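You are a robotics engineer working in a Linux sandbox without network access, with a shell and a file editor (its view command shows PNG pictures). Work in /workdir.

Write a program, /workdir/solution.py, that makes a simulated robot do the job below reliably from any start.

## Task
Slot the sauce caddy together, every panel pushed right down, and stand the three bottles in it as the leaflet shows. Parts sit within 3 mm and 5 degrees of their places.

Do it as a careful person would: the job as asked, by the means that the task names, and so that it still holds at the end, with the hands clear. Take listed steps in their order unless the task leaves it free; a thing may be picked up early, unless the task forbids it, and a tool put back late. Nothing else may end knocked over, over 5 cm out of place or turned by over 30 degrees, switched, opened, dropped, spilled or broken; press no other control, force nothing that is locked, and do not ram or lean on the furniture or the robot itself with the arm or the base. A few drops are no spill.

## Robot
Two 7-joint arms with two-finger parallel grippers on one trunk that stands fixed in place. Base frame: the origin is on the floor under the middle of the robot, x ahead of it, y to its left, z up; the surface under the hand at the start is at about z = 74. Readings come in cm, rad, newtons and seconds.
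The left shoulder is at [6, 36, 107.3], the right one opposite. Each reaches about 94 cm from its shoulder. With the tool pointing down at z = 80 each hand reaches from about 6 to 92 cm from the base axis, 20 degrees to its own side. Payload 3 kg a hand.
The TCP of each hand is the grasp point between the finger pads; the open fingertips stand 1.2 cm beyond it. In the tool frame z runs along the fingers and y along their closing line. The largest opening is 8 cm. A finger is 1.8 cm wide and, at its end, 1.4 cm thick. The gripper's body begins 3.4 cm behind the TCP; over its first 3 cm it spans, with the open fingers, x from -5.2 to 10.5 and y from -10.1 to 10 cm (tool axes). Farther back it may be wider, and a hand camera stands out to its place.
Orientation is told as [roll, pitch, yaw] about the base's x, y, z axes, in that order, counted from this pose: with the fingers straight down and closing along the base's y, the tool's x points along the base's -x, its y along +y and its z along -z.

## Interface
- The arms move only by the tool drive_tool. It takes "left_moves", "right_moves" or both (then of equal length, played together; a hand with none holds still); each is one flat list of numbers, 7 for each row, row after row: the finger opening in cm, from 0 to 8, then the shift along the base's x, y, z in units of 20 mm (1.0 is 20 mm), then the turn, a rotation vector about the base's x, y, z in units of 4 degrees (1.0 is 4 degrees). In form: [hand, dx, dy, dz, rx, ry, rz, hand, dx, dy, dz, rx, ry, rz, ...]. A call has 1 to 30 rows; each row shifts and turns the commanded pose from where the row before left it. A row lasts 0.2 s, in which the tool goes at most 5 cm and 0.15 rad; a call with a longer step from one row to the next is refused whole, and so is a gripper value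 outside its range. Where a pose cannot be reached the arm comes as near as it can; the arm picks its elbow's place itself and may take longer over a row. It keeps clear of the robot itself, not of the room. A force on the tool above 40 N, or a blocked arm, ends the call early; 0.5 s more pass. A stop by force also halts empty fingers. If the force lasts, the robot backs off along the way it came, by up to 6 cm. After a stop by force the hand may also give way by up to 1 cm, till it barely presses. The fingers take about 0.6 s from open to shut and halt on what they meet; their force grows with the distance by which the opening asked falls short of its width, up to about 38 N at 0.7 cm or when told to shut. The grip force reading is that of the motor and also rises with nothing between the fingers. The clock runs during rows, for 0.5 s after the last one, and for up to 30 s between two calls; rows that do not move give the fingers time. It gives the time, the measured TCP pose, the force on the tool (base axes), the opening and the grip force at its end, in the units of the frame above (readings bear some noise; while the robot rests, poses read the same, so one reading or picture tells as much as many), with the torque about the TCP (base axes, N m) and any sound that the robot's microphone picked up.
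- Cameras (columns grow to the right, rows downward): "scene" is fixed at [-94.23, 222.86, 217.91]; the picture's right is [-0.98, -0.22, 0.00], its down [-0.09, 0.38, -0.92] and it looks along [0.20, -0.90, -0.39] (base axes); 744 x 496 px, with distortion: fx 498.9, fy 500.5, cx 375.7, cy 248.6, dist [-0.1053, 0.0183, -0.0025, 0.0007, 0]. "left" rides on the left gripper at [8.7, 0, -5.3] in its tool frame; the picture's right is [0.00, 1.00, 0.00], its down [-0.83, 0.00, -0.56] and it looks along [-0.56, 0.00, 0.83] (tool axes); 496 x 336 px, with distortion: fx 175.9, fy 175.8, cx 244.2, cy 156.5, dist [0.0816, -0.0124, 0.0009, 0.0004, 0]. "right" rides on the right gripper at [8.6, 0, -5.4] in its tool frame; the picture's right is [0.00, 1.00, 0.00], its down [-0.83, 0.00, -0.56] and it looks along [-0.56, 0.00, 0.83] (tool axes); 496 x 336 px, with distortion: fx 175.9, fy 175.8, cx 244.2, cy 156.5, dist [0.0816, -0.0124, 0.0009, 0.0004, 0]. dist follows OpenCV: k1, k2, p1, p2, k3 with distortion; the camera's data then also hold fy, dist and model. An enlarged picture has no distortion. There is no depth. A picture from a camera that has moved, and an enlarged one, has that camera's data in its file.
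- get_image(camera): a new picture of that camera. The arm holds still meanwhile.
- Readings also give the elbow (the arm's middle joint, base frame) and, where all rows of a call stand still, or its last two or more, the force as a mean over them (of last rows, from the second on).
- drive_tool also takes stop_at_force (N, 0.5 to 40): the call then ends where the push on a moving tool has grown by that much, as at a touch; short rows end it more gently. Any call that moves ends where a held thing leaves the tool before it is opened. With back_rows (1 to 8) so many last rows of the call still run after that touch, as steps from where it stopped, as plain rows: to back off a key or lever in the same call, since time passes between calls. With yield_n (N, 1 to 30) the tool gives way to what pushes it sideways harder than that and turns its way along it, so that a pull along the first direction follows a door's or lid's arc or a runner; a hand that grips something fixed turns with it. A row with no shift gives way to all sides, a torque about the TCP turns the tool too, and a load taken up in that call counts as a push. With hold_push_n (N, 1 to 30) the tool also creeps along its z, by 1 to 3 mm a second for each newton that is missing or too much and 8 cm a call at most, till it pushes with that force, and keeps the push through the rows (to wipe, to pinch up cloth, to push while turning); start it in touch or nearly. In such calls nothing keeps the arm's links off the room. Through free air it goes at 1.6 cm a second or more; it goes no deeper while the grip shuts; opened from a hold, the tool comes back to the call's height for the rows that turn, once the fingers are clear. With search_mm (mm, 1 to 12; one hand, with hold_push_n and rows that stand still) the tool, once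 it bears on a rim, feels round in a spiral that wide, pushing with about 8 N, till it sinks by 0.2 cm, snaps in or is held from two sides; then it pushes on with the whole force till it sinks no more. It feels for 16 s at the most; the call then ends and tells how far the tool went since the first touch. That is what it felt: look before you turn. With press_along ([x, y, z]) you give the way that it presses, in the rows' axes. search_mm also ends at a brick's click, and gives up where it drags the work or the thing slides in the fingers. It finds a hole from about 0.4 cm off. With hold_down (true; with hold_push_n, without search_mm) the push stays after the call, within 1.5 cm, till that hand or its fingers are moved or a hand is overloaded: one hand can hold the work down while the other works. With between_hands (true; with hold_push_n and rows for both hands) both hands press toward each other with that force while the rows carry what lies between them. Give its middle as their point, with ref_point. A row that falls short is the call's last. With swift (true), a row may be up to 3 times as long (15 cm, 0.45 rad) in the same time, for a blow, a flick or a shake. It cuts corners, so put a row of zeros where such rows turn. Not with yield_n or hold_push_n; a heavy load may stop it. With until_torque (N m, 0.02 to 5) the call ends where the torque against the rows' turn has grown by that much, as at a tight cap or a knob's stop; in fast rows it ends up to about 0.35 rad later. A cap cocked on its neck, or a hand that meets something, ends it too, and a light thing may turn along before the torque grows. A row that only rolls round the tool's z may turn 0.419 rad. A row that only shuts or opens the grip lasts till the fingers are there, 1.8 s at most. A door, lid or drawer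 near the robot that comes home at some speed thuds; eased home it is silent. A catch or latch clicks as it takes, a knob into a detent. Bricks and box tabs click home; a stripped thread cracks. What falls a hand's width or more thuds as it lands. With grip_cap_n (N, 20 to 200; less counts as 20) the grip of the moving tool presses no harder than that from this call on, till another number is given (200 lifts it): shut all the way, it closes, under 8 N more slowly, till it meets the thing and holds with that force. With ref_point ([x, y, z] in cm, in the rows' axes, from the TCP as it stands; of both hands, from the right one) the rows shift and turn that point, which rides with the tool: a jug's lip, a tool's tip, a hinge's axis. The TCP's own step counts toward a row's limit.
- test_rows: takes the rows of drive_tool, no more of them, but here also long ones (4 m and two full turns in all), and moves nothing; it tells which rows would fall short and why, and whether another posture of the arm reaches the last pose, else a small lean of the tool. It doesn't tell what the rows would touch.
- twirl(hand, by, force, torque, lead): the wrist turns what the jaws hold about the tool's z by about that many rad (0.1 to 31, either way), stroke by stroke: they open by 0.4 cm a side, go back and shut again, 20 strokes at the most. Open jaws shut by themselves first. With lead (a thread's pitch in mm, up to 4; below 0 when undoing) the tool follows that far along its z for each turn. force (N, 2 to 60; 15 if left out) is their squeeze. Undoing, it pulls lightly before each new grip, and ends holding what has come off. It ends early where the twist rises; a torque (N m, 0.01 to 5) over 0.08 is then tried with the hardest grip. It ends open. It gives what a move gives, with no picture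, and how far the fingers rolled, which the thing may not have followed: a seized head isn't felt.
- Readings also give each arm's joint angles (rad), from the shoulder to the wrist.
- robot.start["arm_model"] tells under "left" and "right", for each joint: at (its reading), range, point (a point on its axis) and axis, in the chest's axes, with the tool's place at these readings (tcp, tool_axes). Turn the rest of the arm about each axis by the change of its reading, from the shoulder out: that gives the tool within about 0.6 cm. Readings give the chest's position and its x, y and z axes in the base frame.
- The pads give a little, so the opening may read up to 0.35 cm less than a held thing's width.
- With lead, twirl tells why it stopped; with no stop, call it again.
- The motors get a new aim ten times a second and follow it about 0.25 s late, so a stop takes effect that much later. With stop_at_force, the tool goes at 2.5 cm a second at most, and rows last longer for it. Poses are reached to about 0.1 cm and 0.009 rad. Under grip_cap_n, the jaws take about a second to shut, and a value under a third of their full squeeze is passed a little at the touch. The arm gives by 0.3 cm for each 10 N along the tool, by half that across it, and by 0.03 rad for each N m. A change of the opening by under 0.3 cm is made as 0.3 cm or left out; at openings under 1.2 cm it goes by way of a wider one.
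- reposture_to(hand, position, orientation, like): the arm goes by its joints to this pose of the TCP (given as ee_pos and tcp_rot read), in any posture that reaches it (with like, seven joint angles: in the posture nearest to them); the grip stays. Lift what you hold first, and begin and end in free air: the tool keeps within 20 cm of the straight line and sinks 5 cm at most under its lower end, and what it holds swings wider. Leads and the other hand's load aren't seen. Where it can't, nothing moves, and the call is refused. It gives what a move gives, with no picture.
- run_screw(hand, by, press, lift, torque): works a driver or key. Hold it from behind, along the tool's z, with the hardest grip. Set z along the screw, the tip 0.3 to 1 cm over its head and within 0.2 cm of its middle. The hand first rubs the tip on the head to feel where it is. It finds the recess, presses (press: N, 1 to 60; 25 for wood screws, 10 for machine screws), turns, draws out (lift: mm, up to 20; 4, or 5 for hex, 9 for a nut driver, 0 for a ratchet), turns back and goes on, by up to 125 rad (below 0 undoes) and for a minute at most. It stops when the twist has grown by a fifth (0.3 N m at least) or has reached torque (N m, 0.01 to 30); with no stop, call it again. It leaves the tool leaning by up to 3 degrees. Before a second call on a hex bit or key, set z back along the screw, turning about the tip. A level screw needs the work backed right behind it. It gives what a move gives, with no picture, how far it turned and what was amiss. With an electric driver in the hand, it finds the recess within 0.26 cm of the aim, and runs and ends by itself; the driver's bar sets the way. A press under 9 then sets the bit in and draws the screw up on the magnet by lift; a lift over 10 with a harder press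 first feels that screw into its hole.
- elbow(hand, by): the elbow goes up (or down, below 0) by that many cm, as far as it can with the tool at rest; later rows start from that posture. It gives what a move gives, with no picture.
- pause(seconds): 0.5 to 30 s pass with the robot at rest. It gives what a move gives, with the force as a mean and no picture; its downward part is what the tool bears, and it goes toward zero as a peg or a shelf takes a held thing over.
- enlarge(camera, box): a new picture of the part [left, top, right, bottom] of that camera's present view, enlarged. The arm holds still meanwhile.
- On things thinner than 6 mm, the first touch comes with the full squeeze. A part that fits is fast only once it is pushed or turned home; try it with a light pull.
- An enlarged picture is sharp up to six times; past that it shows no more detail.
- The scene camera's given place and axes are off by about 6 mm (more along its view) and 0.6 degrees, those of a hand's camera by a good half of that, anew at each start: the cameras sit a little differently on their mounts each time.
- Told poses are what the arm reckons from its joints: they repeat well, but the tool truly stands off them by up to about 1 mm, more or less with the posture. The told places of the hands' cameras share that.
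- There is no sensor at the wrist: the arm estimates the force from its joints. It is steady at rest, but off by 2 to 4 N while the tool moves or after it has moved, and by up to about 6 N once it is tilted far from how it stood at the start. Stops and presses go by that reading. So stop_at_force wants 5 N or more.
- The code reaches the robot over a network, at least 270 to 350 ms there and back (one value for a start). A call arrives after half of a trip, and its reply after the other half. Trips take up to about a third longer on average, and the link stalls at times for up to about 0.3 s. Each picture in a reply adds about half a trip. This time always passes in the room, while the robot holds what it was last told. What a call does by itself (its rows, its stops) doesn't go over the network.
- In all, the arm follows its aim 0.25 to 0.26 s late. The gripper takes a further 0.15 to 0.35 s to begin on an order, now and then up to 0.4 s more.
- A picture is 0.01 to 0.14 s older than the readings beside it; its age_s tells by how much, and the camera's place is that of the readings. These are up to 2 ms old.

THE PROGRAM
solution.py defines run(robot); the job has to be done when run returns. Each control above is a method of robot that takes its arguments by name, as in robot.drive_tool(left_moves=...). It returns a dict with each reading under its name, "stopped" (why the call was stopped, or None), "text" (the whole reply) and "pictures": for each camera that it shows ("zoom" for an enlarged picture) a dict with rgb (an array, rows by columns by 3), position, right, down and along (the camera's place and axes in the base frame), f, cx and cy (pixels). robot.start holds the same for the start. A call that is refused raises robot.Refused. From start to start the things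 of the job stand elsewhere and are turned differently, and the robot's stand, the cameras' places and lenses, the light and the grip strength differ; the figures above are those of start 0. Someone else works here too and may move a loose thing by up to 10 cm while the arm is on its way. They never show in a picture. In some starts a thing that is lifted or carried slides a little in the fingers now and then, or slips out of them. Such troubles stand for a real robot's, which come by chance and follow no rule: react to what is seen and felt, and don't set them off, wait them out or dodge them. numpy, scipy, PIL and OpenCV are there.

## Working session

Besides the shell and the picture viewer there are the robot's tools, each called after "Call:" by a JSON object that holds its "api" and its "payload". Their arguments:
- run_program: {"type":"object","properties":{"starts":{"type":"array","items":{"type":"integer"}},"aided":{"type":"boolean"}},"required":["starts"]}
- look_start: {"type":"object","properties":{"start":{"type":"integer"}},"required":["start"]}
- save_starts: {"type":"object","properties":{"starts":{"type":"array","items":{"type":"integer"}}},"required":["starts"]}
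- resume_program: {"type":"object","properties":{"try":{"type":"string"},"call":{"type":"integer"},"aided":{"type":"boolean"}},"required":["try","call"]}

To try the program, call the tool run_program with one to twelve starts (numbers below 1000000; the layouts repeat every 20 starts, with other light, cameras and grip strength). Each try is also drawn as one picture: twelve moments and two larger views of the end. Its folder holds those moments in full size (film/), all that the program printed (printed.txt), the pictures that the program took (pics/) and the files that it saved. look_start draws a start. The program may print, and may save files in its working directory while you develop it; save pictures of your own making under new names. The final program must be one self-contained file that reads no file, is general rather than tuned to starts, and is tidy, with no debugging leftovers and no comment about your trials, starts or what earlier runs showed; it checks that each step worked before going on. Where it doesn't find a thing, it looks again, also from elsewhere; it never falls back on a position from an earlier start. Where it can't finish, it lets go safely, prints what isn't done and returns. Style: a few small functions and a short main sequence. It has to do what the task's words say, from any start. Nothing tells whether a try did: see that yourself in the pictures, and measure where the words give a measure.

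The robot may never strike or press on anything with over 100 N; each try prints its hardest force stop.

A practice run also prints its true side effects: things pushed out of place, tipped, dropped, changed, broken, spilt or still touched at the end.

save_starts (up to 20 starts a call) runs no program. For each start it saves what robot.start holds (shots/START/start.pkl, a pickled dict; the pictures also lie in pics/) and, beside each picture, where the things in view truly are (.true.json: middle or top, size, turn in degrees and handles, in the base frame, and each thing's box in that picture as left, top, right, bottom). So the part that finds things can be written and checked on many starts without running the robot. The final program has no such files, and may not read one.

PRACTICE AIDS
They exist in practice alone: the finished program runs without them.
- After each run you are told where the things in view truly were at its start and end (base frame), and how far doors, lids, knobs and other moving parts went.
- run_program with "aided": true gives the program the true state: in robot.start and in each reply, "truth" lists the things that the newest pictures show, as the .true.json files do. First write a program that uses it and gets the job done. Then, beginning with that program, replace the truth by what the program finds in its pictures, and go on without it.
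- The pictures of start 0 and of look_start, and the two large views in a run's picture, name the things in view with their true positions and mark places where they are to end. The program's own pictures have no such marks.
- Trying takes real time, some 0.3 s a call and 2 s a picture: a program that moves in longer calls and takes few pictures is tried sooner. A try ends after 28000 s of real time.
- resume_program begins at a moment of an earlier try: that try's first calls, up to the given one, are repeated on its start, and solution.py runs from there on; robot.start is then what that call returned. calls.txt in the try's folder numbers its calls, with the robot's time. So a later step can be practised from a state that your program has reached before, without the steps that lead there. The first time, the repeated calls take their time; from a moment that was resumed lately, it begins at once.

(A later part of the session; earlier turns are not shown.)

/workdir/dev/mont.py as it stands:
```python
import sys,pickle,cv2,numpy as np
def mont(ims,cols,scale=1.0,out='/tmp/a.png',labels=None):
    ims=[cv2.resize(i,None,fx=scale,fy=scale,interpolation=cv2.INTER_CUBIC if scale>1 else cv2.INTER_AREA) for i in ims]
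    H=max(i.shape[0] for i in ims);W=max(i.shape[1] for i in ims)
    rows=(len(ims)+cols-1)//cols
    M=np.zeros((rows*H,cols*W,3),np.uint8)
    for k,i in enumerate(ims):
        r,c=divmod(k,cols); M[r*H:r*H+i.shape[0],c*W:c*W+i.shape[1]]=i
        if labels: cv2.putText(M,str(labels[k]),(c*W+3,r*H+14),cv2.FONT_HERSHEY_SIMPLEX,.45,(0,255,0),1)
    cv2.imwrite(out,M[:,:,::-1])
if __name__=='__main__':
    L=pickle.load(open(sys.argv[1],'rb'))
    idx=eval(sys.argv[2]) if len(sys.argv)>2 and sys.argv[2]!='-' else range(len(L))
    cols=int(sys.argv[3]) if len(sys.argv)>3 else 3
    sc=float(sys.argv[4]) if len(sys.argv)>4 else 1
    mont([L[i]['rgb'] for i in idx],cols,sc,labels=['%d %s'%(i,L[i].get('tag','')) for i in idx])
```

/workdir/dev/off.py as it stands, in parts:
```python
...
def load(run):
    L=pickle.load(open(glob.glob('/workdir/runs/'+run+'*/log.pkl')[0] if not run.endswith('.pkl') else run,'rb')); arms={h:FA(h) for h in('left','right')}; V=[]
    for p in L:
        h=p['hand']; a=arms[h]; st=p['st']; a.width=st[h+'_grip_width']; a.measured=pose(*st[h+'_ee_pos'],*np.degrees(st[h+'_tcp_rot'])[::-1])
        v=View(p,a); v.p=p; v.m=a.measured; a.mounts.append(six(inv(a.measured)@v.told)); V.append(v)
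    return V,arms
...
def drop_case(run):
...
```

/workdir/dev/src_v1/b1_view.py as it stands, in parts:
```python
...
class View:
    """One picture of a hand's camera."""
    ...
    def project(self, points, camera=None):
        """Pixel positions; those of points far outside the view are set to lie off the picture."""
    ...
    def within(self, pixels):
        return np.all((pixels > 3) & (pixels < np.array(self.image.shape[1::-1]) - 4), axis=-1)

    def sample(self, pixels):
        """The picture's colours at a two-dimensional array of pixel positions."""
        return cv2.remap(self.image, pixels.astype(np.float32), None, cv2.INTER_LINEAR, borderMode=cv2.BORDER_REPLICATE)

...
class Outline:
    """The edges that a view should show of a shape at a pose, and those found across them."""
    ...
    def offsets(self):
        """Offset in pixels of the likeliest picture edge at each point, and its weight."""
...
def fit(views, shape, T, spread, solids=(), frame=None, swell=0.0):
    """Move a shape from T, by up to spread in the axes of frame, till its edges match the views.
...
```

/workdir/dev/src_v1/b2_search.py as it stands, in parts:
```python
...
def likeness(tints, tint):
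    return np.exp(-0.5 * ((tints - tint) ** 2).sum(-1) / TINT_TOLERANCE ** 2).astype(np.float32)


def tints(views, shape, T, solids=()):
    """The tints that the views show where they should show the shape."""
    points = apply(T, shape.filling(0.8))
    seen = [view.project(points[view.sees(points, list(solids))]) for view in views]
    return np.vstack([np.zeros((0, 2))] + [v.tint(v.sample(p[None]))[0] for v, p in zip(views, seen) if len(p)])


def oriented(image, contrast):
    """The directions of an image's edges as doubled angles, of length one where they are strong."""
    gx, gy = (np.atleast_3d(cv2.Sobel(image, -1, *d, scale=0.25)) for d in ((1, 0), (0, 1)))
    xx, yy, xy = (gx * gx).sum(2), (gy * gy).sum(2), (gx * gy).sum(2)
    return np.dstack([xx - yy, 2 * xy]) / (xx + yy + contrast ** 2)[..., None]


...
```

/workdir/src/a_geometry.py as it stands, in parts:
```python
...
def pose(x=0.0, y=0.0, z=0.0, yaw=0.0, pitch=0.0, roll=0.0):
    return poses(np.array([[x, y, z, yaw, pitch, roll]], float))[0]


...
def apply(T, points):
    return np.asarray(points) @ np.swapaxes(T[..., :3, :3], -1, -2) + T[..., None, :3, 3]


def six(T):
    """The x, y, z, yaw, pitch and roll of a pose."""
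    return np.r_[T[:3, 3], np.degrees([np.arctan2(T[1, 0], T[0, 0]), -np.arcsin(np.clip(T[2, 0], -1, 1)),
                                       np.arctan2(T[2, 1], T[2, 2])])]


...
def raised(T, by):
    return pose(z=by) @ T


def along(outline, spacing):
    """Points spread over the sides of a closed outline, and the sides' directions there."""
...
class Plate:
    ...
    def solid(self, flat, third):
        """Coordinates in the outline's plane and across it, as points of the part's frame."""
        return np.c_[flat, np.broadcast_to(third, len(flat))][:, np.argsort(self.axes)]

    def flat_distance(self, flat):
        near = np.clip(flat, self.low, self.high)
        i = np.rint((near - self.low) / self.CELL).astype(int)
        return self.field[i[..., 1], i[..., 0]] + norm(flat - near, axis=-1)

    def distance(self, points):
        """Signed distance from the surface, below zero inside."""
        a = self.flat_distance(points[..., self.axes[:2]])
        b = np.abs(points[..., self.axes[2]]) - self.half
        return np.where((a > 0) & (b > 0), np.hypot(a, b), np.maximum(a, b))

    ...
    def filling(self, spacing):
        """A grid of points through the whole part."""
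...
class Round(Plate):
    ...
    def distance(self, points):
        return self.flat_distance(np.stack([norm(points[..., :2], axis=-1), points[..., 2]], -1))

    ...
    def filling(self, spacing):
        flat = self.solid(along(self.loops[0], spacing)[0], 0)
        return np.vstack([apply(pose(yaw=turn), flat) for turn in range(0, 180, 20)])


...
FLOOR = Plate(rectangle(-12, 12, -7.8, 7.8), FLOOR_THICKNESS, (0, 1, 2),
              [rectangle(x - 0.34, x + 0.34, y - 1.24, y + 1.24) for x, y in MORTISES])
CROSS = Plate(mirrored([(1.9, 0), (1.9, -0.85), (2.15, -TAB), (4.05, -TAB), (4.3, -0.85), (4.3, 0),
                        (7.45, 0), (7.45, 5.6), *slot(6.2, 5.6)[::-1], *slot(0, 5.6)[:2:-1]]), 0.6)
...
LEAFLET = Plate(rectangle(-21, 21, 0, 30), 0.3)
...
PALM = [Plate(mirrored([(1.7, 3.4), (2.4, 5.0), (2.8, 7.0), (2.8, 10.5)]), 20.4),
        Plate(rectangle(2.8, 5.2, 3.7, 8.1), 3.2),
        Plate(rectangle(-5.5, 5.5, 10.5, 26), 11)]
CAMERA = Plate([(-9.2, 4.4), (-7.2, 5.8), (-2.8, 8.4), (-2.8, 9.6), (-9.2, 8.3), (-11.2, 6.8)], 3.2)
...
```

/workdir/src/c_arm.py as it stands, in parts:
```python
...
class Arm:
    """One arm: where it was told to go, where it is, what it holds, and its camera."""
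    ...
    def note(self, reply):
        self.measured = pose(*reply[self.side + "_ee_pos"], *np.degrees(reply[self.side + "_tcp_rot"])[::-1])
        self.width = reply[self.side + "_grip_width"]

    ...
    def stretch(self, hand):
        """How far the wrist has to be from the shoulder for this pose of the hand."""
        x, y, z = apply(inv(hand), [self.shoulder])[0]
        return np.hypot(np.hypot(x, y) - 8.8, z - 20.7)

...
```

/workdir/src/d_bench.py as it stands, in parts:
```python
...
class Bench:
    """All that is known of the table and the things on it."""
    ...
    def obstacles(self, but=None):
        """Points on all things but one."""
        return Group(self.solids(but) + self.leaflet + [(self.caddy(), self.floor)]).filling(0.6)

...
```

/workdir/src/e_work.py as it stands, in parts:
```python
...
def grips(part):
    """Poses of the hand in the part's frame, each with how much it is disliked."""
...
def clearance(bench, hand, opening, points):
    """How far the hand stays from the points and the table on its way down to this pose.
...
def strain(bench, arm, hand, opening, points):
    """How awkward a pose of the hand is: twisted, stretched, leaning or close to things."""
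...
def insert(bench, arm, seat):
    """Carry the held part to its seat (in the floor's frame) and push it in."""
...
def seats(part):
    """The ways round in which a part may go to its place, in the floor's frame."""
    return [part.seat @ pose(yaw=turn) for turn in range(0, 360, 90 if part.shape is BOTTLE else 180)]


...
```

View /tmp/a.png

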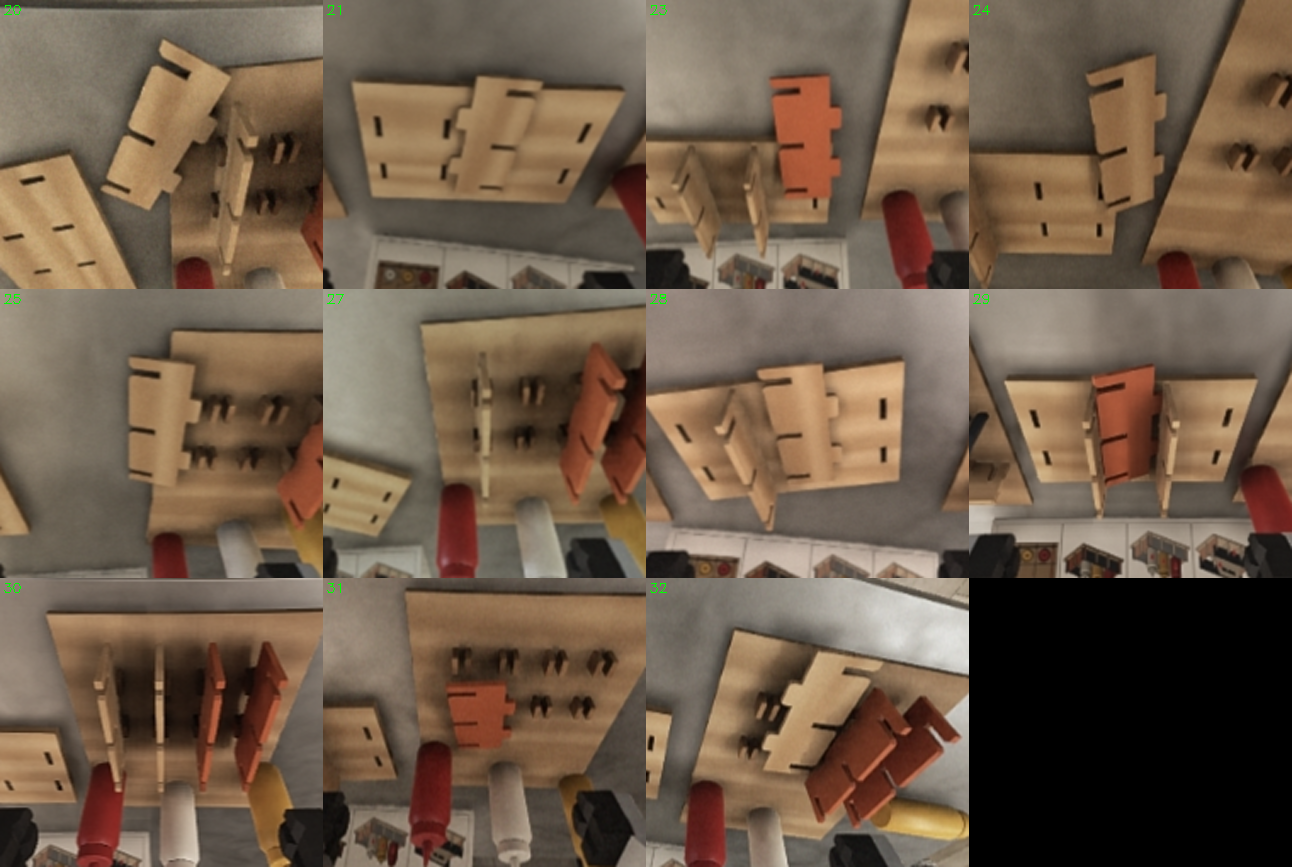

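```bash
cd /workdir; cat > dev/full.py <<'E'
import pickle,glob,sys,time,re
exec(''.join(open(f).read() for f in sorted(glob.glob('/workdir/src/*.py'))))
sys.path.insert(0,'/workdir/dev')
from mont import mont
np.set_printoptions(precision=2,suppress=True,linewidth=200)
def dbg(*a): print(*[six(x) if isinstance(x,np.ndarray) and x.shape==(4,4) else round(float(x),2) if isinstance(x,(float,np.floating)) else x for x in a])
def true(*a): return ''
class FakeRobot:
    start=pickle.load(open('/workdir/shots/0/start.pkl','rb'))
Arm.reaches=lambda s,*g: True
Bench.use=lambda s,a: a
def bench_at(run,i):
    L=pickle.load(open(glob.glob('/workdir/runs/'+run+'/log.pkl')[0],'rb')); st=L[i]['state']
    b=Bench(FakeRobot); b.floor=st['floor']; b.table=st['table']; b.leaflet=[(LEAFLET,T) for T in st['leaflet']]
    for p,q in zip(b.parts,st['parts']): p.pose=q['pose']; p.placed=q['placed']
    for h,a in b.arms.items(): s=st['arms'][h]; a.camera_error=s['camera_error']; a.wood=s['wood']; a.mounts=[six(s['mount'])]; a.aim=s['aim']
    V=[]
    for p in L:
        a=b.arms[p['hand']]; a.note(p['st']); v=View(p,a); v.p=p; V.append(v)
    return b,V
def draw(v,shape,T,solids=(),z=2,im=None):
    if im is None: im=cv2.resize(v.p['rgb'],None,fx=z,fy=z,interpolation=cv2.INTER_CUBIC)
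    o=Outline(v,shape,T,list(solids),4)
    if len(o.points)==0: return im
    off,w=o.offsets()
    for p,a,b in zip(o.pixels,off,w):
        cv2.circle(im,tuple(np.rint((p+.5)*z-.5).astype(int)),1,(0,255,0) if b>.4 and abs(a)<1.2 else (255,0,255),-1)
    return im
E
cat > /tmp/l.py <<'E'
exec(open('/workdir/dev/full.py').read())
b,V=bench_at('018_start22',-1)
print(six(b.floor),six(b.leaflet[0][1]))
p=b.parts[2]; pts=b.obstacles(p)
for g,_ in grips(p)[:6]:
  for T in [b.floor@s for s in seats(p)]:
    h=T@g; print(six(h),[round(a.stretch(raised(h,17)),1) for a in b.arms.values()],[round(distance([(s,h)],pts).min(),2) for s in (*PALM,CAMERA)], round(clearance(b,h,1.8,pts),2), [round(strain(b,a,h,1.8,pts),2) for a in b.arms.values()])
E
python3 /tmp/l.py; grep -E "leaflet|calibrated" runs/017_start6/log.txt; grep test_rows runs/017_start6/log.txt runs/018_start22/log.txt | head -3
```

```text
[59.85  8.88 74.59 -1.98 -0.    0.  ] [ 74.55   8.14  74.25 -87.25   1.53 -29.49]
[70.05  8.53 79.59 88.02 -0.    0.  ] [np.float64(61.7), np.float64(69.9)] [np.float64(-0.59), np.float64(5.46), np.float64(6.34), np.float64(6.04)] -0.59 [inf, inf]
[ 70.05   8.53  79.59 -91.98  -0.     0.  ] [np.float64(61.7), np.float64(69.9)] [np.float64(-0.59), np.float64(5.46), np.float64(6.34), np.float64(4.47)] -0.59 [inf, inf]
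[ 70.05   8.53  79.59  88.02 -12.     0.  ] [np.float64(63.4), np.float64(67.3)] [np.float64(-0.49), np.float64(5.72), np.float64(6.75), np.float64(5.52)] -0.49 [inf, inf]
[ 70.05   8.53  79.59 -91.98 -12.     0.  ] [np.float64(60.1), np.float64(72.7)] [np.float64(-0.69), np.float64(5.72), np.float64(5.45), np.float64(3.47)] -0.69 [inf, inf]
[70.05  8.53 79.59 88.02 12.    0.  ] [np.float64(60.1), np.float64(72.7)] [np.float64(-0.69), np.float64(5.06), np.float64(5.45), np.float64(7.03)] -0.69 [inf, inf]
[ 70.05   8.53  79.59 -91.98  12.     0.  ] [np.float64(63.4), np.float64(67.3)] [np.float64(-0.49), np.float64(5.06), np.float64(6.75), np.float64(6.19)] -0.49 [inf, inf]
[69.98  6.53 79.59 88.02 -0.    0.  ] [np.float64(62.4), np.float64(68.8)] [np.float64(-0.44), np.float64(5.46), np.float64(6.51), np.float64(6.76)] -0.44 [inf, inf]
[ 70.12  10.53  79.59 -91.98  -0.     0.  ] [np.float64(61.0), np.float64(71.1)] [np.float64(-0.74), np.float64(5.46), np.float64(6.17), np.float64(3.52)] -0.74 [inf, inf]
[ 69.98   6.53  79.59  88.02 -12.     0.  ] [np.float64(64.3), np.float64(66.2)] [np.float64(-0.38), np.float64(5.71), np.float64(6.93), np.float64(6.3)] -0.38 [inf, inf]
[ 70.12  10.53  79.59 -91.98 -12.     0.  ] [np.float64(59.6), np.float64(74.0)] [np.float64(-0.84), np.float64(5.71), np.float64(4.55), np.float64(2.8)] -0.84 [inf, inf]
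[69.98  6.53 79.59 88.02 12.    0.  ] [np.float64(60.8), np.float64(71.5)] [np.float64(-0.54), np.float64(5.05), np.float64(5.63), np.float64(7.55)] -0.54 [inf, inf]
[ 70.12  10.53  79.59 -91.98  12.     0.  ] [np.float64(62.6), np.float64(68.4)] [np.float64(-0.65), np.float64(5.05), np.float64(6.58), np.float64(4.78)] -0.65 [inf, inf]
15|28 calibrated [-0.46 -0.03  0.09 -0.28 -0.12 -0.35] [  69.48   -5.24   74.5  -177.67    0.      0.  ] [0.93 0.86 0.78 0.93 0.89]
15|28 leaflet [ 85.63 -13.21  74.17 -92.86   0.64 -29.59] 0.82
36|87 calibrated [ 0.33  0.08 -0.45 -0.3   0.01 -0.32] [  69.72   -5.32   74.63 -177.7     0.      0.  ] [0.94 0.91 0.81 0.87 0.92]
```

```bash
cd /workdir; ls shots | head -30 | tr '\n' ' '; ls shots/0 shots/0/pics; cat > /tmp/l.py <<'E'
exec(open('/workdir/dev/full.py').read())
import json
for k in range(20):
    T={}
    for f in glob.glob(f'/workdir/shots/{k}/**/*.true.json',recursive=True):
        j=json.load(open(f))
        for t in (j['things'] if isinstance(j,dict) else j): T[t['name']]=t
    if 'sauce caddy leaflet' not in T: print(k,'no leaflet'); continue
    b=Bench(FakeRobot); f=T['caddy floor']; l=T['sauce caddy leaflet']
    F=pose(*f['centre'],f['yaw']); Lf=pose(*l['centre'][:2],74.25,l['yaw'])@pose(y=-9.45,roll=-29.5)
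    pts=apply(Lf,LEAFLET.filling(0.6)); out=[]
    for pull in (0,1.5,3,4.5):
        row=[]
        for p in b.parts[2:]:
            p.pose=np.eye(4)
            row.append(min(strain(b,b.arms[p.side],pose(x=-pull)@F@s@g,1.8,pts)+d for s in seats(p) for g,d in grips(p)))
        out.append('%.1f(%d)'%(max(row),np.argmax(row)+2))
    print(k,f['centre'],f['yaw'],six(Lf)[:2],out)
E
python3 /tmp/l.py
```

```text
0 1 10 11 12 13 14 15 16 17 18 19 2 3 4 5 6 7 8 9 shots/0:
pics
start.pkl

shots/0/pics:
000_left.json
000_left.png
000_left.true.json
000_right.json
000_right.png
000_right.true.json
000_scene.json
000_scene.png
000_scene.true.json
0 [63.0, -0.6, 74.7] 14.0 [81.92 -5.75] ['2.0(5)', '2.0(5)', '2.0(5)', '2.0(5)']
1 [57.8, -9.7, 74.7] -92.0 [79.22 -3.1 ] ['2.0(5)', '1.9(5)', '1.9(5)', '1.9(5)']
2 no leaflet
3 [65.6, -1.9, 74.7] -90.0 [80.56 -7.59] ['1.9(5)', '1.9(5)', '1.9(5)', '1.9(5)']
4 [54.2, -6.5, 74.7] -91.0 [ 74.76 -11.71] ['1.9(5)', '1.9(5)', '1.9(5)', '1.9(5)']
5 no leaflet
6 [69.6, -5.3, 74.7] -178.0 [ 85.76 -13.31] ['inf(3)', '2.9(3)', '2.4(3)', '2.1(6)']
7 [64.4, -1.3, 74.7] -116.0 [83.59 -8.12] ['1.8(5)', '1.8(5)', '1.8(5)', '1.8(5)']
8 [57.8, 2.8, 74.7] -82.0 [78.82  4.9 ] ['1.9(5)', '1.9(5)', '1.9(5)', '1.9(5)']
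9 [58.0, 6.0, 74.7] -90.0 [76.65  5.3 ] ['1.9(5)', '1.9(5)', '1.9(5)', '1.9(5)']
10 no leaflet
11 [60.0, -5.4, 74.7] -89.0 [77.42 -2.05] ['2.0(5)', '1.9(5)', '1.9(5)', '1.9(5)']
12 [53.3, 5.6, 74.7] -88.0 [75.55  9.24] ['1.9(5)', '1.9(5)', '1.9(5)', '1.9(5)']
13 [54.9, -4.0, 74.7] 87.0 [69.56 -3.41] ['1.9(6)', '1.9(6)', '1.9(6)', '1.9(6)']
14 no leaflet
15 [58.9, -6.2, 74.7] -100.0 [78.05 -4.26] ['1.9(5)', '1.9(5)', '1.9(5)', '1.9(5)']
16 [49.8, -14.1, 74.7] -99.0 [ 65.75 -13.34] ['1.9(5)', '1.9(5)', '1.9(5)', '1.9(5)']
17 no leaflet
18 no leaflet
19 [57.9, -11.9, 74.7] -78.0 [76.85 -8.76] ['2.2(2)', '2.1(5)', '2.1(5)', '2.1(5)']
```

```bash
cd /workdir; cat > /tmp/vol.py <<'E'
CELL=0.5
def volume(views, grid, tint):
    """For each point of a grid, how like the tint it looks, and a matrix Q for which d Q d tells how well the views show an edge along d."""
    flat = grid.reshape(len(grid), -1, 3).astype(np.float32)
    edges, colour, count = 0, 0, 1e-6
    for view in views:
        pixels = view.project(flat)
        slopes = np.stack([view.project(flat + 0.1 * axis) - pixels for axis in np.eye(3)], -1)
        slopes = (slopes / (norm(slopes, axis=(2, 3), keepdims=True) + 1e-9)).astype(np.float32)
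        seen = view.within(pixels)
        c, s = np.moveaxis(cv2.remap(cv2.GaussianBlur(oriented(np.log(view.image), CON), (0, 0), BL), pixels.astype(np.float32), None, cv2.INTER_LINEAR) * seen[..., None], -1, 0)
        edges = edges + 2 * np.swapaxes(slopes, -1, -2) @ np.stack([-c, -s, -s, c], -1).reshape(*c.shape, 2, 2) @ slopes
        colour, count = colour + seen * likeness(view.tint(view.sample(pixels)), tint), count + seen
    count = np.maximum(count, 3).astype(np.float32)
    return (edges / count[..., None, None]).reshape(*grid.shape[:3], 9), (colour / count).reshape(grid.shape[:3])
CON,BL=0.1,1.0
def tumbled(views, shape, tint, solids, around, table, reach=14, count=30):
    middle = (shape.low + shape.high) / 2
    centred = pose(-middle[0], 0, -middle[1])
    flat, direction = along(shape.loops[0], 1.0)
    keep = np.abs(direction).max(1) > 0.99
    rim, upward = apply(centred, shape.solid(flat[keep], 0)), np.abs(direction[keep, 1]) > 0.5
    inner = shape.filling(2.0); inner = apply(centred, np.unique(inner[shape.flat_distance(inner[:, ::2]) < -0.7] * [1, 0, 1], axis=0))
    radius = int(norm(rim, axis=1).max() / CELL) + 1
    size, levels = int(2 * reach / CELL), 9
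    low = np.r_[np.subtract(around, reach + radius * CELL), table + 0.5]
    grid = low + CELL * np.moveaxis(np.indices((size + 2 * radius, size + 2 * radius, levels + 24)), 0, -1)
    grid = np.moveaxis(grid, 2, 0)
    edges, colour = volume(views, grid, tint)
    free = distance(solids, grid.reshape(-1,3)).reshape(grid.shape[:3]) > 0.3
    edges *= free[..., None]; colour *= free
    best, which, tried = np.zeros((size, size)), np.zeros((size, size, 2), int), []
    for yaw, pitch, roll in itertools.product(range(0, 360, 6), range(-24, 25, 6), range(-84, 96, 12)):
        R = pose(0, 0, 0, yaw, pitch, roll + 90)
        R[2, 3] = -apply(R, rim)[:, 2].min()
        cells = [np.rint(apply(R, p) / CELL).astype(int) + (radius, radius, 0) for p in (rim, inner)]
        top = cells[0][:, 2].max() + levels
        if top > len(grid): continue
        fields = [edges[:top] @ np.outer(R[:3, i], R[:3, i]).ravel().astype(np.float32) for i in (0, 2)]
        e = sum(fields[u][z:z + levels, x:x + size, y:y + size] for (x, y, z), u in zip(cells[0], upward.astype(int)))
        c = sum(colour[z:z + levels, x:x + size, y:y + size] for x, y, z in cells[1])
        score = e * c / (len(rim) * len(inner))
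        m = score.max(0); better = m > best
        best[better] = m[better]; which[better, 0] = len(tried); which[better, 1] = score[:, better].argmax(0)
        tried.append(R @ centred)
    rows, columns = np.nonzero(best == cv2.dilate(best, np.ones((3, 3))))
    order = np.argsort(-best[rows, columns])[:count]
    return [(pose(*low + CELL * np.array([r + radius, c + radius, which[r, c, 1]])) @ tried[which[r, c, 0]], best[r, c]) for r, c in zip(rows[order], columns[order])]
E
cat > /tmp/l.py <<'E'
exec(open('/workdir/dev/off.py').read()); exec(open('/tmp/vol.py').read())
for d in sorted(glob.glob('/workdir/runs/018*')):
    c=drop_case(d.split('/')[-1])
    if not c or len(c['V'])<8 or int(d[-2:]) not in eval(sys.argv[1]): continue
    t=c['true']; solids=c['known']+[(FLOOR,c['st']['floor'])]; t0=time.time()
    tint=(0,.02) if 'div' in c['name'] else (.29,.04)
    F=tumbled(c['V'],CROSS,tint,solids,c['at'],c['st']['table'],count=8)
    print(d[-2:],'%.0fs'%(time.time()-t0),' '.join('%.2f/%.1f'%(s,norm(apply(T,[(0,0,2.25)])[0]-t['centre'])) for T,s in F),flush=True)
    pickle.dump(F,open('/tmp/F%s.pkl'%d[-2:],'wb'))
E
export OMP_NUM_THREADS=1 OPENBLAS_NUM_THREADS=1; python3 /tmp/l.py "[20,21,23,24,25]" & python3 /tmp/l.py "[27,28,29,30,31]"; wait
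```

```text
20 13s 0.45/0.3 0.19/6.9 0.18/6.3 0.18/6.7 0.18/17.5 0.17/2.4 0.17/5.3 0.17/12.7
27 13s 0.19/20.9 0.18/2.1 0.18/16.5 0.18/17.3 0.17/3.2 0.17/3.4 0.17/19.1 0.17/3.2
21 13s 0.38/0.3 0.21/7.7 0.20/7.5 0.20/7.5 0.20/8.3 0.19/8.0 0.19/7.7 0.19/7.3
28 13s 0.40/0.4 0.20/3.6 0.17/6.2 0.16/4.8 0.15/8.5 0.15/7.1 0.14/3.2 0.14/5.6
29 13s 0.15/0.6 0.10/4.1 0.10/2.9 0.09/3.3 0.08/2.8 0.08/4.6 0.08/3.9 0.07/4.0
23 13s 0.29/0.3 0.14/1.4 0.11/2.1 0.11/6.2 0.11/2.4 0.11/3.7 0.10/6.0 0.09/7.7
30 12s 0.24/0.5 0.20/3.5 0.18/2.4 0.18/5.5 0.17/8.8 0.16/8.8 0.16/7.8 0.16/9.2
24 12s 0.37/0.7 0.22/8.5 0.22/7.1 0.22/10.7 0.21/7.1 0.21/7.0 0.21/8.4 0.21/8.5
31 12s 0.19/0.3 0.10/2.3 0.09/6.3 0.09/5.1 0.07/5.1 0.07/3.8 0.07/5.5 0.06/4.4
25 12s 0.46/0.3 0.17/11.0 0.17/5.9 0.16/3.8 0.16/9.8 0.16/4.6 0.16/6.5 0.16/5.9
```

```bash
cd /workdir; cat > /tmp/l.py <<'E'
exec(open('/workdir/dev/off.py').read()); exec(open('/tmp/vol.py').read())
for d in sorted(glob.glob('/workdir/runs/018*')):
    c=drop_case(d.split('/')[-1])
    if not c or len(c['V'])<8 or int(d[-2:]) not in eval(sys.argv[1]): continue
    t=c['true']; solids=c['known']+[(FLOOR,c['st']['floor'])]; t0=time.time()
    tint=(0,.02) if 'div' in c['name'] else (.29,.04)
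    V=[c['V'][i] for i in (0,1,2,4,5,6)]
    out=[]
    for T,s in tumbled(V,CROSS,tint,solids,c['at'],c['st']['table'],count=4):
        T,share=fit(V,CROSS,T,(.6,.6,.6,4,4,8),solids,T@pose(z=2.25))
        seen=tints(V,CROSS,T,solids); l=min(1,likeness(seen,tint).mean()/.4)
        e=apply(T,[(0,0,2.25)])[0]-t['centre']
        out.append('%.2f %.2f*%.1f '%(s,share,l)+(('%s t%.0f'%(e,np.degrees(np.arccos(T[2,2]))-t['tilt'])) if norm(e)<.7 else '/%.1f'%norm(e)))
    print(d[-2:],'%.0fs'%(time.time()-t0),' | '.join(out),flush=True)
E
export OMP_NUM_THREADS=1 OPENBLAS_NUM_THREADS=1; python3 /tmp/l.py "[20,21,23,24,25]" & python3 /tmp/l.py "[27,28,29,30,31]"; wait
```

```text
20 18s 0.45 0.78*1.0 [ 0.06 -0.09  0.03] t0 | 0.18 0.60*1.0 /6.3 | 0.18 0.50*1.0 /17.8 | 0.18 0.61*1.0 /7.1
27 18s 0.19 0.37*1.0 /21.3 | 0.17 0.30*1.0 /17.7 | 0.17 0.37*1.0 /17.4 | 0.17 0.46*1.0 /2.0
21 17s 0.38 0.64*1.0 [-0.01  0.11 -0.01] t0 | 0.24 0.34*1.0 /8.1 | 0.24 0.29*1.0 /7.3 | 0.24 0.35*1.0 /7.1
28 18s 0.40 0.66*1.0 [-0.17  0.09  0.06] t-0 | 0.20 0.49*1.0 /3.7 | 0.17 0.37*1.0 /6.3 | 0.16 0.33*1.0 /6.4
29 18s 0.15 0.75*1.0 [-0.12  0.06 -0.06] t-2 | 0.10 0.54*0.9 /3.5 | 0.10 0.43*1.0 /3.9 | 0.10 0.37*1.0 /2.8
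23 18s 0.28 0.75*1.0 [-0.06  0.2   0.02] t0 | 0.14 0.49*1.0 /0.9 | 0.11 0.41*1.0 /1.9 | 0.10 0.32*1.0 /3.8
30 17s 0.24 0.79*1.0 [-0.13 -0.12  0.04] t0 | 0.17 0.71*1.0 /4.9 | 0.17 0.53*1.0 /1.8 | 0.17 0.43*1.0 /3.2
24 17s 0.37 0.77*1.0 [0.01 0.03 0.32] t-0 | 0.22 0.33*1.0 /7.3 | 0.22 0.36*1.0 /8.7 | 0.22 0.33*1.0 /10.3
31 18s 0.19 0.72*1.0 [-0.12 -0.13 -0.19] t-0 | 0.10 0.44*1.0 /1.5 | 0.10 0.49*1.0 /6.3 | 0.09 0.39*1.0 /1.3
25 18s 0.45 0.76*1.0 [-0.18  0.01 -0.04] t-1 | 0.17 0.30*1.0 /11.0 | 0.17 0.31*1.0 /10.7 | 0.17 0.32*1.0 /3.7
```

```bash
cd /workdir; cat > /tmp/l.py <<'E'
exec(open('/workdir/dev/off.py').read())
V,arms=load('017_start9')
log=open('/workdir/runs/017_start9/log.txt').read()
import re
C=[np.array(x.split(),float) for x in re.findall(r'calibrated \[([^\]]*)\]',log)]
arms['right'].camera_error=pose(*C[0]); arms['left'].camera_error=pose(*C[1])
def top(v,T,z,ext,s=30):
    x,y=np.meshgrid(np.arange(-ext[0],ext[0],1/s),np.arange(-ext[1],ext[1],1/s))
    P=apply(T,np.dstack([x,y,0*x+z]).reshape(-1,3)).reshape(*x.shape,3)
    im=np.clip((v.sample(v.project(P))-15)*1.5,0,255).astype(np.uint8)
    for k in range(-int(ext[0]),int(ext[0])+1): cv2.line(im,(int((k+ext[0])*s),0),(int((k+ext[0])*s),14 if k%5==0 else 6),(0,255,0),1)
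    for k in range(-int(ext[1]),int(ext[1])+1): cv2.line(im,(0,int((k+ext[1])*s)),(6,int((k+ext[1])*s)),(0,255,0),1)
    return im
b=[t for t in V[36].p['truth'] if 'divider board' in t['name']][0]; print(b)
ims=[top(V[i],pose(49.1,b['centre'][1]-2.1,76,-1),0.9,(13,3)) for i in (35,36)]
ims+=[top(V[i],pose(54.6,-20.6,74.9,89),1.6,(13,3)) for i in (50,51)]
mont(ims,1)
E
python3 /tmp/l.py; grep -E "plan (side|end)" runs/017_start9/log.txt | cut -c1-200
```

```text
{'name': 'caddy divider board', 'centre': [55.7, 33.1, 75.4], 'size': [24.0, 32.0, 2.9], 'yaw': -92.0, 'tilt': 0, 'foot_top_z': [74.0, 76.9]}
96|216 plan end panel left 0.85 grip [-2.   0.   4.3  0.  -0.   0. ] pick [47.32 40.19 80.16 -1.18 -0.    0.  ] place [56.18 -4.17 79.53  0.16 -0.    0.  ]
120|262 plan end panel left 0.35 grip [ 0.   0.   4.3  0.  -0.   0. ] pick [49.2  35.54 80.16 -1.37 -0.    0.  ] place [58.21 16.27 79.55 -0.11 -0.    0.  ]
170|360 plan side rail right 3.88 grip [ -8.3   0.    4.7   0.  -15.    0. ] pick [ 48.48 -28.78  79.56  89.18 -15.     0.  ] place [ 64.3   -2.44  80.05  89.71 -15.     0.  ]
191|398 plan side rail right 3.85 grip [ -8.3   0.    4.7   0.  -15.    0. ] pick [ 54.49 -28.85  79.56  89.22 -15.     0.  ] place [ 51.88  -2.38  80.04  89.68 -15.     0.  ]
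```

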